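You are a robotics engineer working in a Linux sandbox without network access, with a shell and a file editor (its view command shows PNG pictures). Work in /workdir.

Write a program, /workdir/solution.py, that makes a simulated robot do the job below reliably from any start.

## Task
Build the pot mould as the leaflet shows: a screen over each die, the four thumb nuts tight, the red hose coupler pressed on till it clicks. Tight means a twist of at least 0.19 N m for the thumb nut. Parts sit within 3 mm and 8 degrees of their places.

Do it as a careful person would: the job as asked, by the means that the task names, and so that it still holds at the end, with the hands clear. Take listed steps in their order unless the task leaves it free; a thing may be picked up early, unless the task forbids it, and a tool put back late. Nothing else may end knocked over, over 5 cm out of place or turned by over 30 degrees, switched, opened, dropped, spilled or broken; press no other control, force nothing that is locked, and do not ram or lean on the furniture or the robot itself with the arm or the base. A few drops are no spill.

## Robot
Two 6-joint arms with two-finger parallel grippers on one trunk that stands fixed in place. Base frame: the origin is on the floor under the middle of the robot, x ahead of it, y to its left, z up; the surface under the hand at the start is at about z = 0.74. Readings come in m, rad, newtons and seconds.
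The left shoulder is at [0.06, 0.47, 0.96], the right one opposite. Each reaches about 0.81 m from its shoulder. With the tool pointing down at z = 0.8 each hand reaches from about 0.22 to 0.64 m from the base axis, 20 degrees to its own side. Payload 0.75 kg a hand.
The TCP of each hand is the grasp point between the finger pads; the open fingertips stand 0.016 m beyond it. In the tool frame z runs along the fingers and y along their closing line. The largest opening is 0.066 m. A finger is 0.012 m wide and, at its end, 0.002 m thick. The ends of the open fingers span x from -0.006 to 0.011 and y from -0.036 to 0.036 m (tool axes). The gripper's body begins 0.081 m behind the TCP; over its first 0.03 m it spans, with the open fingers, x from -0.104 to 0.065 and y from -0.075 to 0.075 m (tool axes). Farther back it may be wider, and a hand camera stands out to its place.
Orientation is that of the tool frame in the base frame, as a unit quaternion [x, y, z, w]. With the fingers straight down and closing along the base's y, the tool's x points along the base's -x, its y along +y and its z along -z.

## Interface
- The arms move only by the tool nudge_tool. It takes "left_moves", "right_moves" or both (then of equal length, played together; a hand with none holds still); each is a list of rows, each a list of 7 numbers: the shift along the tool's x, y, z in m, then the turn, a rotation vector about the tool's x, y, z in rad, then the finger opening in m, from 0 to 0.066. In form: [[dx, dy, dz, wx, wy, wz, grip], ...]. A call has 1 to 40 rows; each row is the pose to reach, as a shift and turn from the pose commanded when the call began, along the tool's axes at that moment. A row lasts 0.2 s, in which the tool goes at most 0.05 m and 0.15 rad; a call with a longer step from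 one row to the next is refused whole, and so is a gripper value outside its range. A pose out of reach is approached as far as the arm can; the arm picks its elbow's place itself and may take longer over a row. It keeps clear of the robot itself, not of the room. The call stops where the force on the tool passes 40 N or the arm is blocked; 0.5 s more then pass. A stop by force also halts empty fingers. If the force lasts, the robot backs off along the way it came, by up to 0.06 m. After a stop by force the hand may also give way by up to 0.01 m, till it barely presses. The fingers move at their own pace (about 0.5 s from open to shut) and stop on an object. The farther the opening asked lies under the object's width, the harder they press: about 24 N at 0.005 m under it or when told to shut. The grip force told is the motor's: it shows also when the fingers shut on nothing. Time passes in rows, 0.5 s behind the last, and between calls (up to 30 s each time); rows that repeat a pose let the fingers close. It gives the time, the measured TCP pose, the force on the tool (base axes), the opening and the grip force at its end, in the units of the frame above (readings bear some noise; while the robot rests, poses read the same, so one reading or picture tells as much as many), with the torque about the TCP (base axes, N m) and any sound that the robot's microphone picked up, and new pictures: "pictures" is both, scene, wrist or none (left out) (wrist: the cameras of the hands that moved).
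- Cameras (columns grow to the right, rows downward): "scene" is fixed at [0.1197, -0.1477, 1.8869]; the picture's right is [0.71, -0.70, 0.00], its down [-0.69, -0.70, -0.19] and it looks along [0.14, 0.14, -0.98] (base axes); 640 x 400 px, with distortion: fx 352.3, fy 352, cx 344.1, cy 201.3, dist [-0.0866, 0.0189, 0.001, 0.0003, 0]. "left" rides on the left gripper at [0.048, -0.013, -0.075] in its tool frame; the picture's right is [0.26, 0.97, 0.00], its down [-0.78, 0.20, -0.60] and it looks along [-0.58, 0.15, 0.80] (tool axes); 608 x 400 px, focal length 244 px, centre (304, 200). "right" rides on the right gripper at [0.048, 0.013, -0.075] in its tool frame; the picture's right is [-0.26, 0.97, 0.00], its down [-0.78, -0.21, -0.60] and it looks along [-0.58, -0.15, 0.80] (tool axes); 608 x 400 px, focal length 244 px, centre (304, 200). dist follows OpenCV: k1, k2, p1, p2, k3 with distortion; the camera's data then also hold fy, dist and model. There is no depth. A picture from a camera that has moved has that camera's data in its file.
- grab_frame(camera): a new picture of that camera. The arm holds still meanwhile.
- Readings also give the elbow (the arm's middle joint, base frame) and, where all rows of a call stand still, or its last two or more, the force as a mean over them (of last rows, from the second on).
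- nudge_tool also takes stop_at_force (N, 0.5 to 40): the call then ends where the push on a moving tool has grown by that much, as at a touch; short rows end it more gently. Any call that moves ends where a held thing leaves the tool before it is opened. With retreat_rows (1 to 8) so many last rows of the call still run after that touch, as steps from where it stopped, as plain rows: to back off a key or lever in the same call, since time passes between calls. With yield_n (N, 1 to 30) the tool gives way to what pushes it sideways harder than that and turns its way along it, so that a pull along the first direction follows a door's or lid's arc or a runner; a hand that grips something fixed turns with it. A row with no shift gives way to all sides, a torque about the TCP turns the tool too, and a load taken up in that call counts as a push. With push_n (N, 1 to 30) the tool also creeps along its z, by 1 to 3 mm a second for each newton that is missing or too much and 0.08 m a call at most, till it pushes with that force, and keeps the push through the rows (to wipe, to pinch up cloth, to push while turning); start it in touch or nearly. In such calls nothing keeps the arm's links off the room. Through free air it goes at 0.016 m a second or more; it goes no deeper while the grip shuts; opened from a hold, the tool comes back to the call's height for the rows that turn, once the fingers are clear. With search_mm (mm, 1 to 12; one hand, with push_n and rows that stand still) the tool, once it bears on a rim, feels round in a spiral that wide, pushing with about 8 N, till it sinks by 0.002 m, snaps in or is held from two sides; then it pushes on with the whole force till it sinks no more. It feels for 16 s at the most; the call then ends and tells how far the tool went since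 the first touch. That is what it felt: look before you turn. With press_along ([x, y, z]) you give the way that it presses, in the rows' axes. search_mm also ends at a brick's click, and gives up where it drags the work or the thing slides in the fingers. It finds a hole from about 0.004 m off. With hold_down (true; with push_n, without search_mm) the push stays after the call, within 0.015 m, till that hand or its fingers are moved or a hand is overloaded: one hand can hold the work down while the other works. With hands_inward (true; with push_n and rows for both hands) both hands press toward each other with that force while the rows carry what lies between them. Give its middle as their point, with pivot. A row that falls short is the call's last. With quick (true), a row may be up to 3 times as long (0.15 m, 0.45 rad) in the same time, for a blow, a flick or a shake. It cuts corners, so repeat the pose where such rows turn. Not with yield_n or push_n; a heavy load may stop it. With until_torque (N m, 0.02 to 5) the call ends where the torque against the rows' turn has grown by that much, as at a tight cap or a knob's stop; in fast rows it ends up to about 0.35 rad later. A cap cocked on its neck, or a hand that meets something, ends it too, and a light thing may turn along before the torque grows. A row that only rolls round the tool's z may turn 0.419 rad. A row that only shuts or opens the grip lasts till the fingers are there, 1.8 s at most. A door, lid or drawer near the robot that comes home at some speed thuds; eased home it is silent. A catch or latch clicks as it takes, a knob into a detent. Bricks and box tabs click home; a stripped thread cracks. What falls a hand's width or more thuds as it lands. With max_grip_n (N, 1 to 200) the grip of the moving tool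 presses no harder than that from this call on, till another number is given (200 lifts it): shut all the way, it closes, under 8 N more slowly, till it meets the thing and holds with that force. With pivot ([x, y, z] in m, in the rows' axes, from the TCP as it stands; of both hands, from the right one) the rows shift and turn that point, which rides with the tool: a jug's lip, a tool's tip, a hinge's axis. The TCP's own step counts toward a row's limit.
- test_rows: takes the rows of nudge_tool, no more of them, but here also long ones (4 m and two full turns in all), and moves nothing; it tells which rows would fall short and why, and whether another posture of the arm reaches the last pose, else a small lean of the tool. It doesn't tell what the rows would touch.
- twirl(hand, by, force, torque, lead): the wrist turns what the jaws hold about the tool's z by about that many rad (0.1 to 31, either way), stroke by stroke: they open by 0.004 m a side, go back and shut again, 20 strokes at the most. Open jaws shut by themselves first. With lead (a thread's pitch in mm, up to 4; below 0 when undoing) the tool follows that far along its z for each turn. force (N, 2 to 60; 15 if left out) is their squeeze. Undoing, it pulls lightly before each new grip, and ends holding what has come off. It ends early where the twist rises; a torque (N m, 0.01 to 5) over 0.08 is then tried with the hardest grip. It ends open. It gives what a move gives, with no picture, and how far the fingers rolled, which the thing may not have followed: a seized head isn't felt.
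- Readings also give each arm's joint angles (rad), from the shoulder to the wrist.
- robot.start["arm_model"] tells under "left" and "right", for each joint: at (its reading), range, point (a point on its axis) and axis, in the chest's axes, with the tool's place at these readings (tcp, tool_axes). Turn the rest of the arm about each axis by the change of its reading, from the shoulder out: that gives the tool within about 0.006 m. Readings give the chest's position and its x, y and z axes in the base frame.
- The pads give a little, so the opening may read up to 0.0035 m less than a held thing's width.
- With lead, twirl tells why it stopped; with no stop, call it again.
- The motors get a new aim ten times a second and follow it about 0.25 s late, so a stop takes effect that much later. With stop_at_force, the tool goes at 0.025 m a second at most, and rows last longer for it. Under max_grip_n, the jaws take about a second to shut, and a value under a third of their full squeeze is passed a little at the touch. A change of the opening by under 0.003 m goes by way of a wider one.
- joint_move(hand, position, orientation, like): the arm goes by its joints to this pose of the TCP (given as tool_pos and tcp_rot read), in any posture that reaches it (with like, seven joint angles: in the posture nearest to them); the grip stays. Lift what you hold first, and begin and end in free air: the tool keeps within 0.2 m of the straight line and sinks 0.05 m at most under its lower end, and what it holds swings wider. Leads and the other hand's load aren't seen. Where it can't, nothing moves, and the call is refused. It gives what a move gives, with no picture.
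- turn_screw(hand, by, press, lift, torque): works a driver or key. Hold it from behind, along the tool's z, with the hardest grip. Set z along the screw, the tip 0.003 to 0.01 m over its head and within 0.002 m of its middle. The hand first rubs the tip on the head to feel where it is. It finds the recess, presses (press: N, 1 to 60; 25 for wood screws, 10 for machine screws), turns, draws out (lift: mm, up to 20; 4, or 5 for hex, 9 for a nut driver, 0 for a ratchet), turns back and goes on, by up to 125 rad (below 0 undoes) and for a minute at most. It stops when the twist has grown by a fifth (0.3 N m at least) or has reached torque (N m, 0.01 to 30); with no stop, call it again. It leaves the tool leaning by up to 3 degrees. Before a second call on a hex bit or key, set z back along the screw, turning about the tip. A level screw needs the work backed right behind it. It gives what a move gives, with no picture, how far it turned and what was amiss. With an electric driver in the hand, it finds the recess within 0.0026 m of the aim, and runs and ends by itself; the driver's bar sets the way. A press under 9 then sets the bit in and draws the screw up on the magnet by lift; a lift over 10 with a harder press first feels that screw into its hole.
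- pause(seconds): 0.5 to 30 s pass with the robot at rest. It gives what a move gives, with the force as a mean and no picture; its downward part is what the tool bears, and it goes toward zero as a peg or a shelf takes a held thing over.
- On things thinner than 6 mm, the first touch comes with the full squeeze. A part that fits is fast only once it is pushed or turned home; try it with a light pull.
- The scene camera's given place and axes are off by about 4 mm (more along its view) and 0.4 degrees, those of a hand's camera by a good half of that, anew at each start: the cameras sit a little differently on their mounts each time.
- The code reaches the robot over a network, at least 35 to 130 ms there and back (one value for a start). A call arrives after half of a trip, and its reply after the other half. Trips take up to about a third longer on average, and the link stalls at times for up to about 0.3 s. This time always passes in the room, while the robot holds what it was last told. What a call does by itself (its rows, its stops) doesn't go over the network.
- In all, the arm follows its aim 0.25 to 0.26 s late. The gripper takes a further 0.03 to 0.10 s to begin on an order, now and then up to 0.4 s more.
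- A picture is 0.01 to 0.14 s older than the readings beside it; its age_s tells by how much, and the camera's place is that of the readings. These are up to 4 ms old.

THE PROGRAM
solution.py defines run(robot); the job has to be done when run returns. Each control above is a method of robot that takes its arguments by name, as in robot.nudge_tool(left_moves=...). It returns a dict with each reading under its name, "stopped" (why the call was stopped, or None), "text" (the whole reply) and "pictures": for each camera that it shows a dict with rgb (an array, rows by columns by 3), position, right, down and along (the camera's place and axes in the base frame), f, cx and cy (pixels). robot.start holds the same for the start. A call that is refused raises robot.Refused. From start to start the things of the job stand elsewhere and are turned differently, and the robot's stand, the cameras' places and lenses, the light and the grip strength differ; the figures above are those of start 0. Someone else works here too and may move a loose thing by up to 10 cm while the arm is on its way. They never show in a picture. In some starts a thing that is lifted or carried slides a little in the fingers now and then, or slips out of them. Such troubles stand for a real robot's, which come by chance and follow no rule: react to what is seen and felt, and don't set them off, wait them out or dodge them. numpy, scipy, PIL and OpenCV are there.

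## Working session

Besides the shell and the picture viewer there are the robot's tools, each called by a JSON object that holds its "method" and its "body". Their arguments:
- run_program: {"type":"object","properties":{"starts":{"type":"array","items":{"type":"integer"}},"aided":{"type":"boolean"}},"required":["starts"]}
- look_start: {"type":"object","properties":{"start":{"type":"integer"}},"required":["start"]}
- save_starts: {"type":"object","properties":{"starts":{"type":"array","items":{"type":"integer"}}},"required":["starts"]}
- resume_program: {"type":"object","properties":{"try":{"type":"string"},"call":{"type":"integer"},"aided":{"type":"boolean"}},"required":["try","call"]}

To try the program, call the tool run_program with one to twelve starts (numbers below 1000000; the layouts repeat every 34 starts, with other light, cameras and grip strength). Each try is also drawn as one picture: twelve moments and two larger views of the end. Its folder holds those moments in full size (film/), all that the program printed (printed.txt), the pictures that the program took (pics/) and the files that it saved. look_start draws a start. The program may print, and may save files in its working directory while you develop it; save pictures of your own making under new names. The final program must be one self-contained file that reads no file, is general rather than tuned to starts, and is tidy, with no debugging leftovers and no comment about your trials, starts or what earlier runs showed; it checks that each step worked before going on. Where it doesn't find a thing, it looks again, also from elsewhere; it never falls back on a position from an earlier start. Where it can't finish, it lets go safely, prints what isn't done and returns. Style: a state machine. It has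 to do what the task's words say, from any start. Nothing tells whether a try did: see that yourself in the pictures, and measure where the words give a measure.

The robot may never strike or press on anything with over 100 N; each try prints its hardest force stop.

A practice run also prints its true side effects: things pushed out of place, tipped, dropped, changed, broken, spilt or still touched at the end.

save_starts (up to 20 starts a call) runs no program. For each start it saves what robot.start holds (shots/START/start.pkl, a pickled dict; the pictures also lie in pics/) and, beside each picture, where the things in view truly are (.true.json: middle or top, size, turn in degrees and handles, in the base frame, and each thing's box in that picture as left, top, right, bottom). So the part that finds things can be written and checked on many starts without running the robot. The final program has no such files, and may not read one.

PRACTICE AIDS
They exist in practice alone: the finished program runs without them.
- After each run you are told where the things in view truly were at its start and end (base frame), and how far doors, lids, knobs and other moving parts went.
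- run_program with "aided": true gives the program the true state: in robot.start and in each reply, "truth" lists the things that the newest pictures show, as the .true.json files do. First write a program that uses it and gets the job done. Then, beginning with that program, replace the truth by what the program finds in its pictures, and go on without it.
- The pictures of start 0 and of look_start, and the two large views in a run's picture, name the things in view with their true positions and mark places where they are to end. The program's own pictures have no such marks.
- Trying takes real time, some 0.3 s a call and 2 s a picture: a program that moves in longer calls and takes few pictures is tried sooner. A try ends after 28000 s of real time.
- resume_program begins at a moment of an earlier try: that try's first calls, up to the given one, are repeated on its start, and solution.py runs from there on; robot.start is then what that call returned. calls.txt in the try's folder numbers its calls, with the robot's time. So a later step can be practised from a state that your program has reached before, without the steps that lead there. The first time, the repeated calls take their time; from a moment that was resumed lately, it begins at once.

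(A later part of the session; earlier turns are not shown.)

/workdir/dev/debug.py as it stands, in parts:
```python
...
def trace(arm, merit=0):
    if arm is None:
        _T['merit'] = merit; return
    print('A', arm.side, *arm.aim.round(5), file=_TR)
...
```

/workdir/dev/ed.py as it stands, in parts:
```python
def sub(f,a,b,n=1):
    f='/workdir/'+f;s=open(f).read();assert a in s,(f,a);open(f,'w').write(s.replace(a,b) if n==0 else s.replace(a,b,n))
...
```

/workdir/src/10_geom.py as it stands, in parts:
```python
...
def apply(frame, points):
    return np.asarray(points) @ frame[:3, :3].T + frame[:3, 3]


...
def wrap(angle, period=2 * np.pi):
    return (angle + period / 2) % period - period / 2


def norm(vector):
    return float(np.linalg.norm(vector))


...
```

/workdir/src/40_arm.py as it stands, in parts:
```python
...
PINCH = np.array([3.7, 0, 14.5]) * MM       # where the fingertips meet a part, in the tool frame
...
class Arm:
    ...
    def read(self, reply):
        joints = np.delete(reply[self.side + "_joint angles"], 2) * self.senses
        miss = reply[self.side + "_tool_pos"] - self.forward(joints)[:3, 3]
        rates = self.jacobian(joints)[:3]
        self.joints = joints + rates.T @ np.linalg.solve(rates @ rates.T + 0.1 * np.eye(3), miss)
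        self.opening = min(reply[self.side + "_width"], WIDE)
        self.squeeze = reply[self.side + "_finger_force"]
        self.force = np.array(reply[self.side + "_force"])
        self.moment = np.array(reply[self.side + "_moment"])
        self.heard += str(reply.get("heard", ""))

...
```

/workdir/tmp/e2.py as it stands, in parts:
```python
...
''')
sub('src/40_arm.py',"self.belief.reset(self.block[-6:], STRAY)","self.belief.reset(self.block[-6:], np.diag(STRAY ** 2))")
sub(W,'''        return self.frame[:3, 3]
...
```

```bash
cd /workdir && cat src/60_plan.py
```

```text
# ---------------------------------------------------------------------------------------------
# Planning: which arm takes which part, how, and by which way
# ---------------------------------------------------------------------------------------------

CRUISE = TABLE + 0.095      # clear of everything on the table and on the mould
STAND_EDGE, STAND_TOP = 0.19, 0.84      # the robot keeps its hands out of the room behind and below these
RELAY_COST = 2.5
LEVEL = 0.14                # the slant up to which the fingers count as side by side

# Joint angles that a planned pose keeps within, and the stretch before them over which it grows costly.
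EASY_LOW = np.array([-2.0, -1.5, 0.42, -2.5, 0.28, -2.85])
EASY_HIGH = np.array([2.0, 1.24, 2.8, 2.5, 2.1, 2.85])
EASY_STRETCH = np.array([0.3, 0.17, 0.45, 1.2, 0.35, 1.2])


def lattice(xs, ys, zs):
    return np.array(list(product(xs, ys, zs))) * MM


FINGER_POINTS = np.vstack([lattice(np.linspace(low, high, 3), ys, [z]) for z, low, high, ys in (
    (15.6, -1, 8.6, (0, 2.3)), (9, -3.3, 10, (0.6, 5.1)), (2, -5.8, 11.4, (1.3, 8.1)), (-10, -10, 13.9, (2.5, 13.1)),
    (-23, -14.5, 16.5, (3.7, 18.5)), (-40, -21, 22, (5, 26)), (-59, -28, 25, (7, 34)))])
BODY_POINTS = np.vstack([lattice((-28, 28), range(-75, 76, 15), (-81, -115)),
                         lattice((38, 47, 57, 66), (-26, -17, -9, 0), (-66, -75, -83, -92)),
                         lattice((-105, -82, -60), range(-26, 27, 13), (-100, -145))])


def hand_points(arm, opening):
    """Points on the hand's surface in the tool frame."""
    return np.vstack(both_fingers(FINGER_POINTS, opening) + [BODY_POINTS * (1, arm.sign, 1)])


@dataclass(frozen=True, eq=False)
class Grip:
    tool: np.ndarray        # the tool's pose in the part's frame
    width: float
    cost: float
    margin: float = 16 * MM

    @property
    def opening(self):
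        return min(self.width + self.margin, WIDE)


def release_opening(kind, width):
    return width + (3.5 if kind.family == "bar" else 10) * MM


def grips(place, width, tilts, cost=0.0, yaw=0):
    return [Grip(hand_pose(np.array(place) * MM, yaw * DEG, tilt * DEG), width * MM, cost + ((tilt - 15) / 35) ** 2)
            for tilt in tilts]


def bar_grips(web):
    """Across the bar, near enough to its middle for it to stay level, or on a web between two windows."""
    across = [grip for back in (0, 15, 28, 38)
              for grip in grips((0, -back, 5), 56.7, (0, 15, 25, 33, 40, 44, 48), (back / 28) ** 3, 90)]
    return across + [grip for y in (PITCH / 2, -PITCH / 2) for grip in grips((0, y, 5.5), web, (15, 30, 38, 45), 1)]


def cone_grips(height, width, square):
    """Above the centre of mass; far away, leaning near the top; a square part also askew, past its corners."""
    steep = (38, 43, 46, 49, 52, 55)
    found = grips((0, 0, height), width, (0, 15, 25, 33, 40)) + grips((0, 0, height + 5), width - 1.5, steep, 0.7)
    for yaw, (depth, cost) in product((-28, -14, 14, 28, 45) * square, ((8, 2), (5, 6))):
        place = rot_z(yaw * DEG) @ (depth, 0, height + 5)
        found += grips(place, width - 1.5 + abs(yaw) / 4.5, steep, cost + abs(yaw) / 10, yaw)
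    return found


GRIPS = {ROUND_DIE: cone_grips(22, 31.1, False),
         SQUARE_DIE: cone_grips(22, 27.9, True),
         ROUND_SCREEN: cone_grips(25, 35.5, False),
         SQUARE_SCREEN: cone_grips(25, 32, True),
         ROUND_BAR: bar_grips(14.1),
         SQUARE_BAR: bar_grips(18.6),
         NUT: grips((0, 0, 19.5), 27.2, (22, 30, 38)) + grips((0, 0, 22.5), 27.2, (43, 47, 51), 0.5),
         COUPLER: grips((0, 0, 20), 20.4, (15, 25, 33, 40)) + grips((0, 0, 37), 11.2, (33, 40, 44, 48, 52), 1)}


def toppled_grips(kind, top, foot):
    """From the side of its top or of its foot, each with a height on its axis and its width there; or by its ends."""
    found = [Grip(hand_pose(height * MM * UP, 0, sign * tilt * DEG), width * MM, 0.0)
             for (height, width), tilts in ((top, range(42, 100, 6)), (foot, range(102, 163, 6)))
             for sign, tilt in product((1, -1), tilts)]
    lying = pose(kind.height / 2 * UP, rot_y(-90 * DEG))
    found += [Grip(lying @ hand_pose((0, 0, 0), yaw * DEG, tilt * DEG), kind.height, 3.0)
              for yaw, tilt in product((90, -90), (-40, -20, 0, 20, 40) if kind.folds else [0])]
    return [replace(grip, tool=grip.tool @ pose(3 * MM * UP)) for grip in found]


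TOPPLED_GRIPS = {kind: toppled_grips(kind, top, foot) for kind, top, foot in (
    (ROUND_DIE, (18, 32.5), (11, 34.5)), (SQUARE_DIE, (18, 29.5), (11, 31.5)),
    (ROUND_SCREEN, (23, 36.5), (1, 52.2)), (SQUARE_SCREEN, (23, 33.5), (1, 49.2)),
    (NUT, (21, 27.2), (5, 17.3)), (COUPLER, (21, 20.4), (7, 23.8)))}


def tight_grips(kind):
    """For a part that is wedged in: barely open, a little along its axis, or not so deep."""
    return [replace(grip, tool=shifted(grip.tool, z=along * MM) @ pose(-back * MM * UP), margin=6 * MM,
                    cost=min(grip.cost, 1) + 4 + (abs(along) + back) / 10)
            for grip, along, back in product(GRIPS[kind] + TOPPLED_GRIPS.get(kind, []), (0, 4, -4), (0, 3))
            if along == 0 or grip not in GRIPS[kind]]


def alike(kind):
    """The turns about its axis that leave a part the same."""
    count = kind.folds or 24
    return [pose(rot=rot_z(2 * np.pi * k / count)) for k in range(count)]


@dataclass
class Plan:
    cost: float = np.inf
    arm: Arm = None
    thing: Thing = None
    grip: Grip = None
    slot: Slot = None
    setbacks: int = 0


def cheapest(plans):
    return min(plans, key=lambda plan: plan.cost, default=Plan())


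class Planner:
    """Makes one decision on the world as it is believed now. `part` is the one to be handled."""

    def __init__(self, world, part=None, as_filled=()):
        self.world, self.part = world, part
        things = world.standing() + [Thing(slot.kind, world.seat(slot), None) for slot in as_filled]
        self.obstacles = [(thing, inverse(thing.frame)) for thing in things if thing is not part]
        self.known = {}

    # Poses

    def gap_to_things(self, points):
        points = points[points[:, 2] < CRUISE]
        gap = 0.05
        for thing, back in self.obstacles:
            near = points[np.hypot(*(points - thing.middle).T[:2]) < thing.kind.radius + 0.03]
            if len(near):
                gap = min(gap, thing.kind.shape.gaps(apply(back, near)).min())
        return gap

    def gap_to_leaflet(self, points):
        leaflet = self.world.leaflet
        return np.inf if leaflet is None else LEAFLET_ROOM.gaps(apply(inverse(leaflet), points)).min()

    def crowding(self, arm, tool, opening, brush=0.0):
        """The cost of the hand's nearness to things, the leaflet, the stand and, fingertips aside, the table."""
        local = hand_points(arm, opening)
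        points = apply(tool, local)
        if points[:, 2].min() < TABLE - 2 * MM:
            return np.inf
        gap = min(self.gap_to_things(points) + brush, self.gap_to_leaflet(points),
                  np.maximum(points[:, 0] - STAND_EDGE, points[:, 2] - STAND_TOP).min(),
                  points[local[:, 2] < -0.02, 2].min() - TABLE)
        return np.inf if gap < 0 else 3 * max(1 - gap / (12 * MM), 0) ** 3

    @staticmethod
    def strain(arm, tool, slant=LEVEL):
        """The cost of a pose's nearness to the ends of the arm's range, and of a slant of the closing line."""
        if tool[2, 2] > -0.5 or abs(tool[2, 1]) > slant:
            return np.inf
        joints = arm.solve(tool)
        room = np.minimum(joints - EASY_LOW, EASY_HIGH - joints) / EASY_STRETCH
        if room.min() < 0:
            return np.inf
        hanging = max(joints[1] + 0.015 - JOINT_HIGH[1], 0)     # only its sag takes the shoulder so far
        return (3 * (np.clip(1 - room, 0, 1) ** 2).sum() + 0.03 * (joints[3] ** 2 + joints[5] ** 2)
                + 150 * hanging + 20 * max(abs(tool[2, 1]) - LEVEL, 0))

    def distrust(self, tool):
        """The cost of a pose's nearness to those at which taking the part has failed."""
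        steps = [between(tool, other) for other in self.part.misgrasps]
        return sum(3 * np.exp(-(norm(step[:3]) / 0.03) ** 2 - (norm(step[3:]) / 0.4) ** 2) for step in steps)

    def cost(self, arm, tool, opening):
        return self.strain(arm, tool) + self.crowding(arm, tool, opening)

    def stance(self, arm, frame, kind, tool, opening, slant=LEVEL, brush=0.0):
        """The best of the like ways to hold a part at `frame`: its cost and the tool in the part's frame."""
        tools = [turn @ tool for turn in alike(kind)]
        best = (np.inf, tool)
        strains = [self.strain(arm, frame @ tool, slant) for tool in tools]
        for strain, tool in sorted(zip(strains, tools), key=lambda pair: pair[0]):
            if strain >= best[0]:
                break
            cost = strain + self.crowding(arm, frame @ tool, opening, brush) + self.distrust(frame @ tool)
            if cost < best[0]:
                best = (cost, tool)
        return best

    # Ways

    @staticmethod
    def moving_points(arm):
        """Points of the hand and of what it holds, in the tool frame."""
        held = [apply(arm.held.frame, arm.held.kind.shape.corners)] if arm.held else []
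        return np.vstack([hand_points(arm, arm.opening)] + held)

    def eased(self, arm, tool):
        """A pose in free air, drawn in or raised until the arm takes it easily and clear of the leaflet."""
        local = self.moving_points(arm)
        for _ in range(60):
            joints = arm.solve(tool)
            if joints[2] < 0.6:
                tool = pose(-4 * MM * rot_z(joints[0])[:, 0]) @ tool
            elif self.gap_to_leaflet(apply(tool, local)) < 5 * MM:
                tool = shifted(tool, x=-5 * MM)
            elif joints[4] < 0.28 or abs(joints[3]) > 2.5:
                tool = shifted(tool, z=8 * MM)
            else:
                break
        return tool

    def aloft(self, arm, tool):
        """The pose raised until the hand and what it holds are at cruising height."""
        lowest = apply(tool, self.moving_points(arm))[:, 2].min()
        return self.eased(arm, shifted(tool, z=max(CRUISE - lowest, 0)))

    def route(self, arm, goal):
        """Poses that swing the hand to the goal, changing its heading, reach, height, yaw and tilt evenly."""
        def polar(tool):
            wrist = apply(tool, -HAND * UP)
            (yaw, tilt), heading = hand_angles(tool), arm.heading(wrist)
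            return np.array([heading, norm((wrist - arm.shoulder)[:2]), apply(tool, PINCH)[2], wrap(yaw - heading), tilt])
        start, end = polar(arm.tool), polar(goal)
        count = int((abs(end - start) / (0.15, 0.08, 0.08, 0.26, 0.13)).max()) + 2
        tools = []
        for heading, reach, height, turn, tilt in np.linspace(start, end, count)[1:-1]:
            tool = hand_pose((0, 0, height), heading + turn, tilt)
            shift = arm.shoulder + rot_z(heading)[:, 0] * reach - apply(tool, -HAND * UP)
            tools.append(self.eased(arm, shifted(tool, *shift[:2])))
        return tools + [goal]

    def stroke(self, arm, place, tilt, opening):
        """The longest run of falling yaws over which the hand can turn about a place at this tilt."""
        yaws = arm.heading(place) + np.arange(112, -113, -7) * DEG
        runs = groupby(yaws, lambda yaw: self.cost(arm, hand_pose(place, yaw, tilt), opening) < 2.2)
        return max((list(run) for easy, run in runs if easy), key=len, default=[])

    # Plans

    def setting(self, arm, tool, width, slot):
        """The best stance for letting go of a part in its slot."""
        frame = shifted(self.world.seat(slot), z=slot.drop)
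        return self.stance(arm, frame, slot.kind, tool, release_opening(slot.kind, width))

    def setting_cost(self, arm, grip, slot):
        if (arm, grip, slot) not in self.known:
            self.known[arm, grip, slot] = self.setting(arm, grip.tool, grip.width, slot)[0]
        return self.known[arm, grip, slot]

    def takings(self, frame, kind, arms, tight=False):
        """All ways to take up a part that rests at `frame`, as plans without a slot. `tight` ones may brush things."""
        plans = []
        choice = tight_grips(kind) if tight else TOPPLED_GRIPS[kind] if kind.toppled(frame) else GRIPS[kind]
        for arm, grip in product(arms, choice):
            if norm((frame[:3, 3] - arm.shoulder)[:2]) < 0.85:
                cost, tool = self.stance(arm, frame, kind, grip.tool, grip.opening, 0.45 + 0.25 * tight, 4 * MM * tight)
                if cost < np.inf:
                    cost += grip.cost + (0.4 + 0.6 * self.part.failures) * arm.parked
                    plans.append(Plan(cost, arm, self.part, replace(grip, tool=tool)))
        return sorted(plans, key=lambda plan: plan.cost)

    def direct(self, takings, slot):
        best = Plan()
        for plan in takings:
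            if plan.cost < best.cost:
                cost = plan.cost + self.setting_cost(plan.arm, plan.grip, slot)
                best = cheapest([best, replace(plan, cost=cost, slot=slot)])
        return best

    def spare_slots(self, kind, arms, near, most):
        """Free spots on the table, those first that suit these arms and lie near a place."""
        def awkwardness(spot):
            return max(abs(norm((spot - arm.shoulder)[:2]) - 0.45) for arm in arms) + 0.2 * norm(spot - near)
        foot = kind.shape.solids[0].samples[::4, :3]
        slots, taken = [], set()
        for spot in sorted(self.world.table, key=awkwardness):
            if len(taken) < most and all(norm(spot - other) > 0.03 for other in taken):
                for yaw in {0: [0], 2: range(0, 180, 20), 4: [0, 45]}[kind.folds]:
                    frame = pose(spot, rot_z(yaw * DEG))
                    points = apply(frame, foot)
                    room = min(self.gap_to_things(points), self.gap_to_leaflet(points))
                    if room > 14 * MM and self.world.bears(apply(frame, 0.5 * foot[::6])):
                        slots.append(Slot(kind, inverse(self.world.plate.frame) @ frame, spare=True))
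                        taken.add(tuple(spot))
        return slots

    def resting(self, arm, tool, width, spares, limit=np.inf):
        """A plan to put down a part that is held so: upright, nearly so, or lying where it can be stood up."""
        kind, options = self.part.kind, [(0.0, slot) for slot in spares]
        spots = list(dict.fromkeys(tuple(self.world.seat(slot)[:3, 3]) for slot in spares))[:3 * bool(kind.leans)]
        for spot, tilt, yaw in product(np.array(spots), range(-54, 55, 6), range(0, 360, 30)):
            rot = (hand_pose(spot, yaw * DEG, tilt * DEG) @ inverse(tool))[:3, :3]
            lean = lean_of(rot) / DEG
            if lean < 17 or abs(lean - kind.leans[0]) < 17:
                slot = Slot(kind, inverse(self.world.plate.frame) @ kind.resting(spot, rot), spare=True)
                options.append((min(0.5 + (lean / 12) ** 2, 8 + ((lean - kind.leans[0]) / 12) ** 2), slot))
        best = Plan(limit)
        for cost, slot in sorted(options, key=lambda option: option[0]):
            lying = kind.toppled(slot.frame)
            if cost + 3 * lying < best.cost:
                cost += self.setting(arm, tool, width, slot)[0]
                if lying and cost + 3 < best.cost:
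                    takings = self.takings(self.world.seat(slot), kind, [arm])
                    cost += cheapest(plan for plan in takings if plan.grip.tool[2, 2] < -0.45).cost - 3
                best = cheapest([best, Plan(cost + 3 * lying, slot=slot)])
        return best

    def resting_slot(self, arm):
        """A free spot where the arm can put down what it holds, if there is one."""
        spares = self.spare_slots(self.part.kind, [arm], arm.tool[:3, 3], 12)
        return self.resting(arm, inverse(self.part.frame), arm.opening, spares).slot

    def righting(self, takings):
        """A plan that stands a toppled part up, or lays it down so that this is easier."""
        spares = {arm: self.spare_slots(self.part.kind, [arm], self.part.place, 3) for arm in self.world.arms}
        best = Plan()
        for plan in sorted(takings, key=lambda plan: plan.grip.tool[2, 2]):
            if plan.cost < best.cost:
                rest = self.resting(plan.arm, plan.grip.tool, plan.grip.width, spares[plan.arm], best.cost - plan.cost)
                if rest.slot:
                    best = replace(plan, cost=plan.cost + rest.cost, slot=rest.slot)
        return best

    def relay(self, takings, slot, best):
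        """A plan that puts the part where it can be taken anew for the slot, if one beats the best."""
        for first, second in product(self.world.arms, repeat=2):
            own = [plan for plan in takings if plan.arm is first]
            if not own or own[0].cost + RELAY_COST >= best.cost:
                continue
            least = RELAY_COST + min(grip.cost + self.setting_cost(second, grip, slot) for grip in GRIPS[slot.kind])
            if own[0].cost + least >= best.cost:
                continue
            for spare in self.spare_slots(slot.kind, (first, second), self.part.place, 8):
                leg = self.direct(own, spare)
                if leg.cost + least < best.cost:
                    rest = self.direct(self.takings(self.world.seat(spare), slot.kind, [second]), slot)
                    best = cheapest([best, replace(leg, cost=leg.cost + RELAY_COST + rest.cost)])
        return best

    def clearing(self, place):
        """A plan that takes the part out of the way of a place."""
        if self.part.toppled:
            return self.righting(self.own_takings)
        return cheapest(self.direct([plan for plan in self.own_takings if plan.arm is arm], spare)
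                        for arm in self.world.arms
                        for spare in self.spare_slots(self.part.kind, [arm], self.part.place, 12)
                        if norm(self.world.seat(spare)[:3, 3] - place) > self.part.kind.radius + 0.08)

    @cached_property
    def own_takings(self):
        return self.takings(self.part.frame, self.part.kind, self.world.arms)

    def freeing(self):
        """A plan that takes a part out of a tight spot and puts it down in the open."""
        return self.righting(self.takings(self.part.frame, self.part.kind, self.world.arms, tight=True)[:20])

    def plan(self, slot, due):
        """How to get the part on its way to the slot; one that is not yet due stays on the table."""
        if self.part.toppled:
            return self.righting(self.own_takings)
        return self.relay(self.own_takings, slot, self.direct(self.own_takings, slot) if due else Plan())
```

```bash
cd /workdir && sed -n 1,330p src/90_job.py
```

```text
# ---------------------------------------------------------------------------------------------
# The job
# ---------------------------------------------------------------------------------------------

THREAD = 1.25 * MM / (2 * np.pi)    # how far a nut sinks per rad
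TIGHT = 0.21                        # twist above that of a running nut, in N m
SNUG = 0.8 * MM                     # a nut waits this far above the bar, which it would otherwise tip
NUT_HEAD = 19.5 * MM                # how far above its foot a nut is gripped
NUT_OPENING = 40 * MM
MOST_TRIES = 24                     # for one slot


class State(Enum):
    SURVEY = auto()
    CHOOSE = auto()
    SEARCH = auto()
    RECHECK = auto()
    MAKE_ROOM = auto()
    LOCATE = auto()
    GRASP = auto()
    CARRY = auto()
    ALIGN = auto()
    INSERT = auto()
    THREAD = auto()
    SCREW = auto()
    TIGHTEN = auto()
    PRESS = auto()
    RELEASE = auto()
    VERIFY = auto()
    RECOVER = auto()
    PUT_BACK = auto()
    GIVE_UP = auto()
    FINISH = auto()
    DONE = auto()


class Job:
    """The state machine. Each state is the method of the same name, which returns the next state."""

    def __init__(self, robot):
        self.robot = robot
        self.world = World(robot)
        self.steps = leaflet_steps()
        self.state = State.SURVEY
        self.arm = self.world.arms[0]
        self.slot = self.steps[0][0]    # the slot that is due
        self.plan = Plan()
        self.origin = None              # the tool's pose when it took the part
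        self.yaw = 0.0                  # of the hand when it sets the part down
        self.sought = []                # families that were looked for in vain
        self.running_twists = []

    def run(self):
        while self.state is not State.DONE:
            log(self.state.name)
            checkpoint(self)
            try:
                self.state = getattr(self, self.state.name.lower())()
            except (Trouble, self.robot.Refused, np.linalg.LinAlgError) as trouble:
                print(f"{self.state.name.lower()}, {self.slot.kind.name}: {trouble}")
                log("TROUBLE", trouble)
                self.slot.tries += 1
                after = State.RECOVER if self.slot.tries <= MOST_TRIES else State.GIVE_UP
                self.state = {State.GIVE_UP: State.FINISH, State.FINISH: State.DONE}.get(self.state, after)
        left = [slot.kind.name for slot in self.open_slots()]
        print("Not done: " + ", ".join(left) if left else "The mould is built.")

    def open_slots(self):
        return [slot for step in self.steps for slot in step if not slot.filled or slot.fastenings]

    # Moves in free air

    def rise(self):
        """Lift the hand to cruising height, at first straight up."""
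        arm = self.arm
        goal = Planner(self.world).aloft(arm, arm.tool)
        climb = goal[2, 3] - arm.tool[2, 3]
        if climb > 6 * MM:
            arm.go(*[shifted(arm.tool, z=share * min(climb, 0.04)) for share in (0.3, 0.6, 1)], goal, pace=0.4)

    def travel(self, tool):
        """Bring the hand over a pose, at cruising height or higher."""
        arm, planner = self.arm, Planner(self.world)
        self.rise()
        if not arm.synced:
            arm.sync()
        arm.trim, arm.parked = np.zeros(6), False
        arm.go(*planner.route(arm, planner.aloft(arm, tool)), pace=0.7 if arm.held else 1.0)

    def park(self):
        arm = self.arm
        if not arm.parked:
            self.travel(arm.forward(np.array([arm.sign, -0.45, 1.9, 0, 1.6, 0])))
            arm.parked = True

    def use(self, arm):
        """Work with this arm, once the other one is out of the way."""
        if arm is not self.arm:
            self.park()
            self.arm = arm

    def hover(self, arm, tool, opening):
        """Bring an empty hand over a pose."""
        self.use(arm)
        self.rise()
        arm.grip = opening
        self.travel(tool)

    def overlook(self, place, turn=0, tilt=-15, height=0.14, arm=None):
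        """Bring a hand's camera over a place, and give that arm."""
        arm = arm or min(self.world.arms, key=lambda arm: norm(arm.shoulder - place) + 0.1 * arm.parked)
        yaw = arm.heading(place) + turn * DEG
        self.hover(arm, hand_pose(np.r_[place[:2], TABLE + height] - 0.04 * rot_z(yaw)[:, 0], yaw, tilt * DEG), WIDE)
        return arm

    def viewpoints(self, families):
        """Yield cameras: where parts of these families were lost, where they may be, then all over the table."""
        world = self.world
        for family in families:
            for turn in (0, 50, -50) if family in world.traces else ():
                yield self.overlook(world.traces[family], turn)
            self.park()
            for sighting in world.sightings(world.scene, world.scene.picture(), family, family in world.traces)[:3]:
                for turn, tilt in ((0, -15), (50, 10)):
                    yield self.overlook(sighting.frame[:3, 3], turn, tilt, 0.11)
        for sign, (x, y) in product((1, -1), ((0.35, 0.5), (0.6, 0.45), (0.62, 0.12), (0.42, 0.28), (0.3, 0.1))):
            yield self.overlook(np.array([x, sign * y, TABLE]))

    # The held part

    def above(self, height, yaw=None):
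        """The tool's pose that holds the part this far above its seat."""
        part, seat = self.arm.held, shifted(self.world.seat(self.plan.slot), z=height)
        turn = (self.yaw if yaw is None else yaw) - hand_angles(seat @ inverse(part.frame))[0]
        if part.kind.folds:
            turn -= wrap(turn, 2 * np.pi / part.kind.folds)
        return seat @ pose(rot=rot_z(turn)) @ inverse(part.frame)

    def offset(self):
        """Where the held part's foot is from its seat."""
        return (self.arm.tool @ self.arm.held.frame - self.world.seat(self.plan.slot))[:3, 3]

    def watch_held(self):
        """Make sure that the part is still in the hand, and see how it sits there."""
        seen = self.arm.opening > 5 * MM and self.world.look(self.arm, self.arm.held)
        if self.arm.opening <= 5 * MM:
            raise Trouble("it has slipped out of the fingers")
        if not seen and not self.plan.slot.spare:
            raise Trouble("it is not in the hand as it was")

    def wiggle(self, height, radius, press):
        """Press the part down lightly while leading it round a small circle."""
        tool, axis = self.above(height), self.world.seat(self.plan.slot)[:3, 3]
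        sway = min(0.7 * radius / self.arm.held.kind.radius, 3 * DEG)
        circle = [pose(radius * rot_z(a)[:, 0]) @ turned(tool, axis, rot_z(sway * np.sin(3 * a)))
                  for a in np.linspace(0, 2.5 * np.pi, 16 if radius else 0)]
        self.arm.go(*circle, tool, pace=0.1, press=press)
        log("  wiggle", radius, self.offset() * 1e3, st(self.arm))

    def let_go(self, frame):
        """Open the fingers a little; the part is believed to come to rest at about `frame`."""
        arm, part = self.arm, self.arm.held
        arm.held, arm.load = None, 0.0
        self.expect(part, frame, 1)
        arm.set_grip(release_opening(part.kind, arm.opening))

    def expect(self, part, frame, doubt):
        spread = doubt * np.repeat([1.5 * MM, 2.5 * DEG], 3)
        self.world.put(part, frame, freedom(part.kind, frame, frame[:3, 3], spread))

    def sits_right(self, part, slot):
        """Did the last picture show the part in the slot? A nut may still be high on its stud."""
        seen = inverse(self.world.seat(slot)) @ part.frame
        turn = wrap(yaw_of(seen), 2 * np.pi / part.kind.folds) if part.kind.folds else 0
        away = norm(seen[:2 if part.kind is NUT else 3, 3])
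        log("  sits", part.kind.name, fmt(seen), "%.2f/%.2f" % (part.quality, part.share), truth(part.place, .01))
        clear = part.quality > least_merit(part.kind.family) + 0.05
        return clear and away < 3 * MM and max(abs(turn), lean_of(seen)) < 7 * DEG

    # A nut on its stud

    def reach_nut(self):
        """Bring the hand that can turn the nut best to it. Gives the tilt and the yaws of a stroke."""
        planner, head = Planner(self.world, self.plan.thing), self.nut_head()
        options = [(arm, tilt * DEG, planner.stroke(arm, head - self.nut_height() * UP, tilt * DEG, NUT_OPENING))
                   for arm in self.world.arms for tilt in (18, 26, 34, 42)]
        arm, tilt, yaws = max(options, key=lambda option: min(len(option[2]), 25) * (1 + 0.25 * (option[0] is self.arm)))
        if len(yaws) < 3:
            raise Trouble("no hand has room to turn it")
        if norm(apply(arm.tool, PINCH) - head) > 15 * MM:
            over = hand_pose(head + 20 * MM * UP, yaws[0], tilt)
            self.hover(arm, over, NUT_OPENING)
            arm.settle(over, 1.5 * MM)
        return tilt, yaws

    def nut_height(self):
        return self.plan.thing.place[2] - self.world.seat(self.plan.slot)[2, 3]

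    def nut_head(self):
        return self.world.seat(self.plan.slot)[:3, 3] + (self.nut_height() + NUT_HEAD) * UP

    def watch_nut(self):
        nut = self.plan.thing
        self.world.belief.loosen(nut.block, np.diag([0.2 * MM, 0.2 * MM, 1 * MM, 0, 0, 0]) ** 2)
        self.world.look(self.arm)
        log("  nut", (nut.place - self.world.seat(self.plan.slot)[:3, 3]) * 1e3, "%.2f" % nut.quality, truth(nut.place, .01))
        if nut.quality < 0.25:
            raise Trouble("it is not seen on its stud")

    def grip_nut(self, tilt, yaws):
        """Swing the open fingers back round the nut and shut them. Gives the poses of the stroke."""
        arm, head = self.arm, self.nut_head()
        back = yaws[:1 + np.argmin(abs(wrap(yaws - hand_angles(arm.tool)[0])))][::-1]
        arm.slide(hand_pose(head, back[0], tilt), 0.5)
        arm.go(*[hand_pose(head, yaw, tilt) for yaw in back])
        if norm(arm.miss(hand_pose(head, yaws[0], tilt))) > 1.5 * MM:
            arm.settle(hand_pose(head, yaws[0], tilt), 1.2 * MM, tries=2)
        arm.set_grip(0)
        if abs(arm.opening - 2 * NUT.radius) > 5 * MM:
            raise Trouble("the fingers did not close on it")
        room = max(self.nut_height(), 0)
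        return [hand_pose(head - min(THREAD * (yaws[0] - yaw), room) * UP, yaw, tilt) for yaw in yaws[1:]]

    def twist(self):
        """The twist that the hand puts on the nut, beyond that of a running one."""
        return self.arm.moment[2] - np.median(self.running_twists or [0.1])

    # States

    def survey(self):
        """Find the plate, the leaflet and the parts, and calibrate both arms on them."""
        world = self.world
        for self.arm in world.arms:
            self.park()
        cameras = chain([world.scene], self.viewpoints([]))
        while not world.plate:
            camera = next(cameras, None)
            if camera is None:
                print("The base plate is not to be seen.")
                return State.FINISH
            sighting = find_plate(camera.picture())
            log("plate", sighting.merit)
            if sighting.merit > 0.3:
                world.plate = world.add(sighting)
        world.leaflet = find_leaflet(world.scene.picture(), world.plate.frame)
        world.look(world.scene)
        for arm in world.arms[::-1]:
            mounted = False
            for turn, tilt, height in ((0, 10, 0.17), (-80, 0, 0.13), (0, 30, 0.12), (80, 0, 0.13), (150, -20, 0.13)):
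                self.overlook(world.plate.place, turn, tilt, height, arm)
                mounted = mounted or arm.fit_mount()
                world.look(arm)
            log("calibrated", world.turn_doubt(arm) / DEG, arm.errors * 1e3)
            if world.turn_doubt(arm) > 0.3 * DEG:
                raise Trouble(f"the {arm.side} hand's camera does not find the plate")
        world.mark_table()
        return State.CHOOSE

    def plan_for(self, part):
        due = part.kind is self.slot.kind
        slot = self.slot if due else next((slot for slot in self.open_slots() if slot.kind is part.kind), None)
        plan = Planner(self.world, part).plan(slot, due) if slot else Plan()
        return replace(plan, cost=plan.cost + part.failures)

    def shut_in_later(self, part):
        """Will the part be much harder to reach once all that comes before it stands on the mould?"""
        slots = self.open_slots()
        last = max((index for index, slot in enumerate(slots) if slot.kind is part.kind), default=-1)
        if last < 0 or part.place[0] < self.world.plate.place[0]:
            return False
        earlier = slots[:last + (sum(slot.kind is part.kind for slot in slots) > 1)]
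        later = cheapest(Planner(self.world, part, earlier).own_takings).cost
        return later > 3 and later > cheapest(Planner(self.world, part).own_takings).cost + 1.5

    def urgency(self, slot):
        """Within a step, far slots are filled first; then the nuts are tightened in rounds."""
        reach = min(norm(self.world.seat(slot)[:3, 3] - arm.shoulder) for arm in self.world.arms)
        return not slot.filled, slot.fastenings, reach

    def choose(self):
        """Pick the slot that is due, and the part that gets there best."""
        world, slots = self.world, self.open_slots()
        if not slots:
            return State.FINISH
        self.slot = slot = max((slot for slot in slots if slot.kind is slots[0].kind), key=self.urgency)
        slot.tries += 1
        if slot.tries > MOST_TRIES:
            return State.GIVE_UP
        for part in world.things:
            if part.slot is slot:
                self.plan = Plan(thing=part, slot=slot)
                return State.TIGHTEN if slot.filled else State.VERIFY
        parts = [part for part in world.loose() if part.kind is slot.kind]
        if not parts and slot.kind.family in self.sought:
            self.sought.remove(slot.kind.family)
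        if set(world.lacking()) - set(self.sought):
            return State.SEARCH
        fallen = [part for part in world.loose()
                  if part.propped or part.toppled and part.kind.family == slot.kind.family and not parts]
        for choice in (fallen, filter(self.shut_in_later, world.loose()), parts):
            self.plan = cheapest(map(self.plan_for, choice))
            if self.plan.arm:
                return State.LOCATE
        return State.RECHECK

    def search(self):
        """Look for the parts that are missing."""
        families = [family for family in self.world.lacking() if family not in self.sought]
        for camera in self.viewpoints(families):
            self.world.look(camera, anywhere=True)
            if set(families) - set(self.world.lacking()):
                return State.CHOOSE
        self.sought += families
        self.slot.tries += MOST_TRIES // 4
        raise Trouble(f"a {families[0]} is not to be seen")

    def recheck(self):
        """No known part will do for the slot: look closely at the most doubtful one of its family."""
        world, kind = self.world, self.slot.kind
        parts = [part for part in world.loose() if part.kind.family == kind.family]
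        if not parts:
            raise Trouble("none is left")
        part = min(parts, key=lambda part: part.sure + part.failures - 10 * (part.kind is kind))
        part.failures += part.sure
        seen = world.look(self.overlook(part.middle, 40 * (part.failures % 3 - 1), 0, 0.11), part)
        if seen and part.kind is kind and not self.plan_for(part).arm:
            self.plan = Plan(thing=part)
            return State.MAKE_ROOM
        return State.CHOOSE
```

```bash
cd /workdir && sed -n 331,620p src/90_job.py; cat dev/debug.py
```

```text
    def make_room(self):
        """No hand gets at the part: move a neighbour away, or reach in with little room, or look for it anew."""
        world, part = self.world, self.plan.thing
        gaps = {other: other.kind.shape.gaps(apply(inverse(other.frame), [part.middle]))[0] - part.kind.radius
                for other in world.loose() if other is not part}
        for other in sorted((other for other in gaps if gaps[other] < 0.025), key=gaps.get) + [part]:
            planner = Planner(world, other)
            self.plan = planner.freeing() if other is part else planner.clearing(part.middle)
            if self.plan.arm:
                return State.GRASP
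        world.forget(part, part.middle)
        raise Trouble("no hand gets at it")

    def locate(self):
        """Look at the part from above, and plan anew with what is seen."""
        plan, part = self.plan, self.plan.thing
        tool = part.frame @ plan.grip.tool
        yaw, tilt = hand_angles(tool)
        self.hover(plan.arm, pose(-0.055 * np.tan(max(tilt, 0)) * rot_z(yaw)[:, 0]) @ tool, WIDE)
        if not self.world.look(self.arm, part):
            raise Trouble("it is not where it was")
        self.plan = self.plan_for(part)
        if part.kind is plan.slot.kind and self.plan.arm is self.arm:
            return State.GRASP
        part.failures += part.kind is plan.slot.kind
        return State.CHOOSE

    def grasp(self):
        """Come down on the part, with a last look from near by, shut the fingers and lift it."""
        arm, world, part, grip = self.arm, self.world, self.plan.thing, self.plan.grip
        log("  plan", part.kind.name, fmt(part.frame), arm.side, "cost %.1f tilt %.0f" % (self.plan.cost, hand_angles(part.frame @ grip.tool)[1] / DEG), apply(grip.tool, PINCH) * 1e3, "to", fmt(self.plan.slot.frame), arm.solve(part.frame @ grip.tool))
        before, tool = part.frame, part.frame @ grip.tool
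        top = apply(part.frame, part.kind.shape.corners)[:, 2].max() - apply(tool, PINCH)[2]
        way_in = (UP - tool[2, 1] * tool[:3, 1]) / (1 - tool[2, 1] ** 2)
        part.misgrasps.append(tool)
        self.hover(arm, shifted(tool, *(top + 20 * MM) * way_in), grip.opening)
        arm.settle(shifted(tool, *(top + 20 * MM) * way_in), 2 * MM)
        if not world.look(arm, part) or part.kind is not self.plan.slot.kind or (
                abs(between(before, part.frame)) > np.repeat([8 * MM, 8 * DEG], 3)).any():
            raise Trouble("it is not as it seemed from above")
        tool = part.frame @ grip.tool
        arm.settle(shifted(tool, *(top + 9 * MM) * way_in), 1.2 * MM)
        arm.slide(tool, 0.15)
        if norm(arm.miss(tool)) > 1.2 * MM and arm.miss(tool)[2] < 8 * MM:
            arm.learn(0.5)
            arm.settle(tool, 1 * MM, tries=3)
        if arm.miss(tool)[2] > 5 * MM:
            raise Trouble("the fingers do not get round it")
        arm.set_grip(0)
        log("  shut", arm.miss(tool) * 1e3, st(arm), truth(part.middle))
        if abs(arm.opening - grip.width) > 7 * MM:
            raise Trouble("the fingers did not close on it")
        arm.held, arm.load = part, part.kind.weight
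        part.misgrasps, self.origin = [], tool
        centred = pose(-arm.miss(tool) @ tool[:3, :3] * (1, 0, 1)) @ inverse(grip.tool)
        world.put(part, centred, held_freedom(part.kind, centred))
        self.rise()
        return State.CARRY

    def carry(self):
        """Bring the part over its slot, or over a free spot if it cannot go there as it is held."""
        self.watch_held()
        arm, part = self.arm, self.arm.held
        planner, slot = Planner(self.world, part), self.plan.slot
        cost, tool = planner.setting(arm, inverse(part.frame), arm.opening, slot)
        if cost == np.inf or self.plan.setbacks > 1:
            slot = planner.resting_slot(arm)
            if not slot:
                return State.PUT_BACK
            self.plan.slot = slot
            cost, tool = planner.setting(arm, inverse(part.frame), arm.opening, slot)
        tool = self.world.seat(slot) @ tool
        self.yaw, tilt = hand_angles(tool)
        if part.kind is NUT and not slot.spare:
            stroke = planner.stroke(arm, apply(tool, PINCH), tilt, release_opening(NUT, arm.opening))
            self.yaw = stroke[len(stroke) // 6] if stroke else self.yaw
        log("  carry cost %.1f yaw %.0f tilt %.0f" % (cost, self.yaw / DEG, tilt / DEG), arm.solve(self.above(0)), st(arm))
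        self.travel(self.above(0))
        return State.ALIGN

    def align(self):
        """Come down to just above the slot's mouth, watching the part and the plate together."""
        arm, slot = self.arm, self.plan.slot
        self.watch_held()
        for height in (slot.entry + 14 * MM, slot.mouth + 7 * MM):
            arm.settle(self.above(height), 1.5 * MM)
            if height < slot.mouth + 10 * MM or slot.entry > slot.mouth:
                self.watch_held()
        arm.settle(self.above(slot.mouth + 3.5 * MM), 0.6 * MM, tries=5)
        log("  over", self.offset() * 1e3, st(arm), truth(self.world.seat(slot)[:3, 3], .01))
        arm.heard = ""
        return State.THREAD if slot.kind is NUT and not slot.spare else State.INSERT

    def insert(self):
        """Feel the part into the slot's mouth and down onto its seat."""
        slot = self.plan.slot
        if not slot.spare:
            for radius in np.array([0, 1.5, 2.5, 4]) * MM:
                self.wiggle(slot.mouth - 2 * MM, radius, 2.5)
                if self.offset()[2] < slot.mouth - 3 * MM and norm(self.offset()[:2]) < 6 * MM:
                    break
            else:
                raise Trouble("it does not go in")
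            if slot.kind is COUPLER:
                return State.PRESS
        for radius in np.array([0, 1.5, 2.5]) * MM:
            self.wiggle(slot.drop, radius, 0 if slot.drop else 1.5 + radius / MM)
            if self.offset()[2] < 1.3 * slot.drop + 2 * MM or slot.spare:
                return State.RELEASE
        raise Trouble("it does not go down to its seat")

    def thread(self):
        """Start the nut on its stud with the grip that brought it, and try it with a light pull."""
        arm, slot = self.arm, self.plan.slot
        height = slot.mouth - 1.3 * MM
        for radius in (0, 1.5 * MM):
            self.wiggle(height, radius, 3)
        stroke = Planner(self.world, arm.held).stroke(
            arm, apply(arm.tool, PINCH), hand_angles(arm.tool)[1], release_opening(NUT, arm.opening))
        yaws = [self.yaw] + [yaw for yaw in stroke if yaw < self.yaw]
        tools = [self.above(height - THREAD * (self.yaw - yaw), yaw) for yaw in yaws]
        arm.go(*tools, press=3)
        started = self.offset()[2]
        log("  turned", (self.yaw - yaws[-1]) / DEG, self.offset() * 1e3, st(arm))
        arm.go(shifted(tools[-1], z=2 * MM), press=-3)
        log("  pulled", self.offset() * 1e3, st(arm))
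        if self.offset()[2] > started + 3 * MM:
            raise Trouble("its thread has not caught")
        arm.go(tools[-1])
        self.let_go(shifted(self.world.seat(slot), z=started))
        self.plan.thing.slot = slot
        return State.SCREW

    def screw(self):
        """Run the nut down, stroke by stroke, until it is just above the bar."""
        tilt, yaws = self.reach_nut()
        arm, stiff = self.arm, 0
        for _ in range(int(20 * MM / THREAD / (yaws[0] - yaws[-1]))):
            self.watch_nut()
            rest = self.nut_height() - SNUG
            if rest < (1.7 if stiff else 0.25) * MM:
                return State.RELEASE
            if stiff > 2:
                raise Trouble("it has jammed")
            arm.go(*self.grip_nut(tilt, [yaw for yaw in yaws if THREAD * (yaw - yaws[-1]) < rest]))
            stiff = stiff + 1 if self.twist() > TIGHT / 2 else 0
            self.running_twists.append(arm.moment[2])
            log("  stroke", len(yaws), tilt / DEG, (apply(arm.tool, PINCH) - self.nut_head()) * 1e3, st(arm))
            arm.set_grip(NUT_OPENING)
        raise Trouble("it does not run down")

    def tighten(self):
        """Turn the nut in short steps, until the twist has twice been felt to be high."""
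        tilt, yaws = self.reach_nut()
        arm, felt = self.arm, 0
        for _ in range(int(4 * MM / THREAD / (yaws[0] - yaws[-1]))):
            self.watch_nut()
            tools = self.grip_nut(tilt, yaws)
            for first in range(0, len(tools), 4):
                arm.go(*tools[first:first + 4], pace=0.5)
                felt += self.twist() > TIGHT
                log("  twist %.2f" % self.twist(), arm.miss(tools[0]) * 1e3, st(arm))
                if felt == 2 or self.twist() > TIGHT / 2 and norm(arm.miss(tools[0])[:2]) > 3 * MM:
                    break
            arm.set_grip(NUT_OPENING)
            if felt == 2:
                self.slot.fastenings -= 1
                return State.RELEASE
        raise Trouble("it does not get tight")

    def press(self):
        """Press the coupler down, harder and harder, until it clicks."""
        for force in range(5, 33, 3):
            self.wiggle(max(self.offset()[2] - 1 * MM, 0), 0, force)
            if "snap" in self.arm.heard or "click" in self.arm.heard:
                self.slot.fastenings = 0
                return State.RELEASE
        raise Trouble("it does not click")

    def release(self):
        """Let go, draw back and look."""
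        arm, world, part, slot = self.arm, self.world, self.plan.thing, self.plan.slot
        seat = world.seat(slot)
        if arm.held:
            if not slot.drop:
                arm.go(self.above(self.offset()[2]), press=arm.load)
            self.let_go(seat)
        if not slot.spare:
            part.slot = slot
        elif lean_of(seat) < 1 * DEG:
            world.put(part, seat, resting_freedom(part.kind, seat, 3 * MM))
        else:
            world.forget(part, part.middle)
        arm.slide(shifted(arm.tool, z=0.035), 0.3)
        for other in world.things:
            if other.slot:
                world.belief.loosen(other.block, np.diag([0.2 * MM] * 3 + [0.3 * DEG] * 3) ** 2)
        world.look(arm)
        return State.CHOOSE if slot.spare else State.VERIFY

    def verify(self):
        """Check that the part sits right, if need be from other sides. If not, it is to be taken anew."""
        world, part, slot = self.world, self.plan.thing, self.plan.slot
        views = [(0, 20), (50, 10), (-50, 10)]
        while not self.sits_right(part, slot):
            if not views:
                part.slot, slot.fastenings = None, FASTENINGS.get(slot.kind, 0)
                if part.quality < Fit.GOOD:
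                    world.forget(part, part.place)
                raise Trouble("it does not sit right")
            self.expect(part, part.frame if part.quality > Fit.GOOD or part.kind is NUT else world.seat(slot), 3)
            world.look(self.overlook(part.place, *views.pop(0), height=0.11))
        if part.kind is NUT and self.nut_height() > 2.8 * MM:
            slot.tries += 1
            return State.SCREW if slot.tries <= MOST_TRIES else State.GIVE_UP
        if part.kind is COUPLER and slot.fastenings:
            part.slot = None
            raise Trouble("it has not clicked")
        slot.filled = True
        return State.CHOOSE

    def recover(self):
        """Get the hand free, and go on with the part or without it."""
        arm, world, part, slot = self.arm, self.world, self.arm.held, self.plan.slot
        self.slot.filled = False
        self.plan.setbacks += 1
        if self.plan.thing:
            self.plan.thing.failures += 1
        arm.wait()
        if part and arm.opening <= 5 * MM:
            if not slot.spare and norm(self.offset()[:2]) < 10 * MM:
                part.slot = slot
                self.expect(part, shifted(world.seat(slot), z=slot.mouth * (part.kind is NUT)), 3)
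                part.quality = 0.0
            else:
                world.forget(part, apply(arm.tool, PINCH))
            arm.held, arm.load = None, 0.0
        if not arm.held and arm.grip == 0:
            arm.set_grip(arm.opening + 10 * MM)
        self.rise()
        if world.table is None:
            return State.SURVEY
        if not arm.held:
            return State.CHOOSE
        return State.CARRY if self.plan.setbacks < 4 else State.PUT_BACK

    def put_back(self):
        """Lay the held part back where it was taken, to be found anew."""
        arm, part = self.arm, self.arm.held
        self.travel(self.origin)
        arm.slide(self.origin, 0.15)
        self.let_go(arm.tool @ part.frame)
        self.world.forget(part, part.middle)
        return State.CHOOSE

    def give_up(self):
        """Put back what the hand holds, and open it."""
        arm = self.arm
        if arm.held and arm.opening > 5 * MM:
            self.put_back()
        elif arm.grip == 0:
            arm.set_grip(arm.opening + 10 * MM)
        return State.FINISH

    def finish(self):
        self.park()
        return State.DONE


def run(robot):
    robot = _Counted(robot)
    Job(robot).run()
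# ---- development only
import time as _time, pickle as _pickle
np.set_printoptions(linewidth=220, suppress=True, precision=2)
_T = {'t': 0.0, 'n': 0, 'calls': 0, 'tag': '', 'truth': None}
_KNOWN = {'stopped','text','time_s','chest position','chest axes','truth','pictures'}
_LOG = open('log.txt', 'w')
def log(*a):
    print('[%d %.0fs]' % (_T['calls'], _T['t']), *a, file=_LOG, flush=True)
_TR = open('trace.txt', 'w')
def trace(arm, merit=0):
    if arm is None:
        _T['merit'] = merit; return
    print('A', arm.side, *arm.aim.round(5), file=_TR)
def note(arm, reply):
    print('R', arm.side, *arm.joints.round(5), *arm.force, *arm.moment, arm.opening, arm.squeeze, _T['calls'], file=_TR, flush=True)
    _T['t'] = reply['time_s']
    extra = {k: v for k, v in reply.items() if k not in _KNOWN and not k.startswith(('left_', 'right_')) and 'allow a turn' not in k}
    if extra or reply['stopped']: log('  NOTE', arm.side, reply['stopped'], extra)
def record(world, camera, picture):
    merit = _T.get('merit', 0)
    _T['n'] += 1
    sc = 2
    im = cv2.resize(picture.rgb[:, :, ::-1], None, fx=sc, fy=sc, interpolation=cv2.INTER_CUBIC)
    view = world.in_view(camera, picture)
    for thing, c in world.contours(camera, picture).items():
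        u = ((picture.project(apply(view[thing], c.points)) + .5) * sc - .5).round().astype(int)
        col = (0, 0, 255) if thing.quality > .4 else (255, 0, 255)
        for x, y in u: im[y:y + 2, x:x + 1] = col
        cv2.putText(im, '%d' % (thing.quality * 100), tuple(int(a) for a in u.max(0)), 0, .5, (0, 255, 255), 1)
    cs, _ = cv2.findContours(picture.blind, cv2.RETR_LIST, cv2.CHAIN_APPROX_SIMPLE)
    cv2.drawContours(im, [c * sc for c in cs], -1, (0, 120, 0), 1)
    name = 'v%04d_%s' % (_T['calls'], getattr(camera, 'side', 'scene')[0])
    cv2.imwrite(name + '.jpg', im, [cv2.IMWRITE_JPEG_QUALITY, 88])
    sh = camera.errors[-6:]
    _pickle.dump((picture.frame, getattr(camera, 'mount', None), getattr(camera, 'opening', None), [(t.kind.name, t.frame, t is camera.held) for t in world.things], alltruth()), open(name + '.pkl', 'wb'))
    bad = ['%s%d:%.2f/%.2f' % (t.kind.family, world.things.index(t), t.quality, t.share) for t in world.things if t.share > .3 and t.quality < .4]
    log('  look', name, 'merit %.2f' % merit, 'shake %.1fmm %.2fdeg' % (norm(sh[:3]) * 1e3, norm(sh[3:]) / DEG), *bad)
class _Counted:
    def __init__(s, r): s.r = r
    def __getattr__(s, k):
        v = getattr(s.r, k)
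        if not callable(v) or k == 'Refused': return v
        def f(**kw):
            _T['calls'] += 1
            o = v(**kw)
            _T['t'] = o.get('time_s', _T['t'])
            if o.get('truth'): _T['truth'] = o['truth']
            return o
        return f
def fmt(f):
    return '(%.1f %.1f %.1f y%.1f l%.1f)' % (*(f[:3, 3] * 1e3), yaw_of(f) / DEG, lean_of(f) / DEG)


def truth(p, r=.03):
    T = _T['truth'] or []
    if isinstance(T, dict): T = T['things']
    return [(t['name'], t['centre'], t['yaw'], t['tilt'], t['foot_top_z']) for t in T if norm((np.array(t['centre']) - p)[:2]) < r] or ''
def alltruth():
    T = _T['truth'] or []
    return T['things'] if isinstance(T, dict) else T
def st(a): return 'F %s M %s open %.1f sq %.0f' % (a.force.round(0), a.moment, a.opening * 1e3, a.squeeze)
class _P(_pickle.Pickler):
    def persistent_id(s, o):
        if isinstance(o, _Counted): return 'robot'
        if isinstance(o, Kind): return o.name
        if isinstance(o, type) and globals().get(o.__name__) is o: return 'class ' + o.__name__
def checkpoint(job):
    if _T['t'] > _T.get('limit', 3300) and job.state not in (State.GIVE_UP, State.FINISH): job.state = State.GIVE_UP; print('DEV LIMIT')
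    if job.state not in (State.CHOOSE, State.CARRY, State.RECOVER, State.SCREW): return
    with open('job%04d.pkl' % _T['calls'], 'wb') as f: _P(f).dump(job)
def restore(robot, path):
    class U(_pickle.Unpickler):
        def persistent_load(s, k):
            return robot if k == 'robot' else globals().get(k[6:], Job) if k.startswith('class ') else next(x for x in KINDS + (BASE,) if x.name == k)
    _T['calls'] = int(path[-8:-4])
    return U(open(path, 'rb')).load()
```

```bash
cd /workdir && cat dev/ed.py && PYTHONPATH=dev python3 - <<'E'
from ed import *
sub('src/40_arm.py','''        self.squeeze = reply[self.side + "_finger_force"]
''','''        trace(self, reply=reply)
''')
sub('dev/debug.py','''def trace(arm, merit=0):
''','''def trace(arm, merit=0, reply=None):
    if reply is not None:
        arm.squeeze = reply[arm.side + "_finger_force"]; return
''')
sub('src/60_plan.py','''            return np.array([heading, norm((wrist - arm.shoulder)[:2]), apply(tool, PINCH)[2], wrap(yaw - heading), tilt])
''','''            reach = norm((wrist - arm.shoulder)[:2])
            return np.array([heading, reach, apply(tool, PINCH)[2], wrap(yaw - heading), tilt])
''')
sub('src/90_job.py','''        arm, tilt, yaws = max(options, key=lambda option: min(len(option[2]), 25) * (1 + 0.25 * (option[0] is self.arm)))
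''','''        arm, tilt, yaws = max(options, key=lambda way: min(len(way[2]), 25) * (1 + 0.25 * (way[0] is self.arm)))
''')
E
python3 dev/clean.py
```

```text
def sub(f,a,b,n=1):
    f='/workdir/'+f;s=open(f).read();assert a in s,(f,a);open(f,'w').write(s.replace(a,b) if n==0 else s.replace(a,b,n))
def cut(f,a,b,new):
    """replace from the start of a up to the start of b"""
    f='/workdir/'+f;s=open(f).read();i=s.index(a);j=s.index(b,i) if b else len(s);open(f,'w').write(s[:i]+new+s[j:])
2310 lines
```

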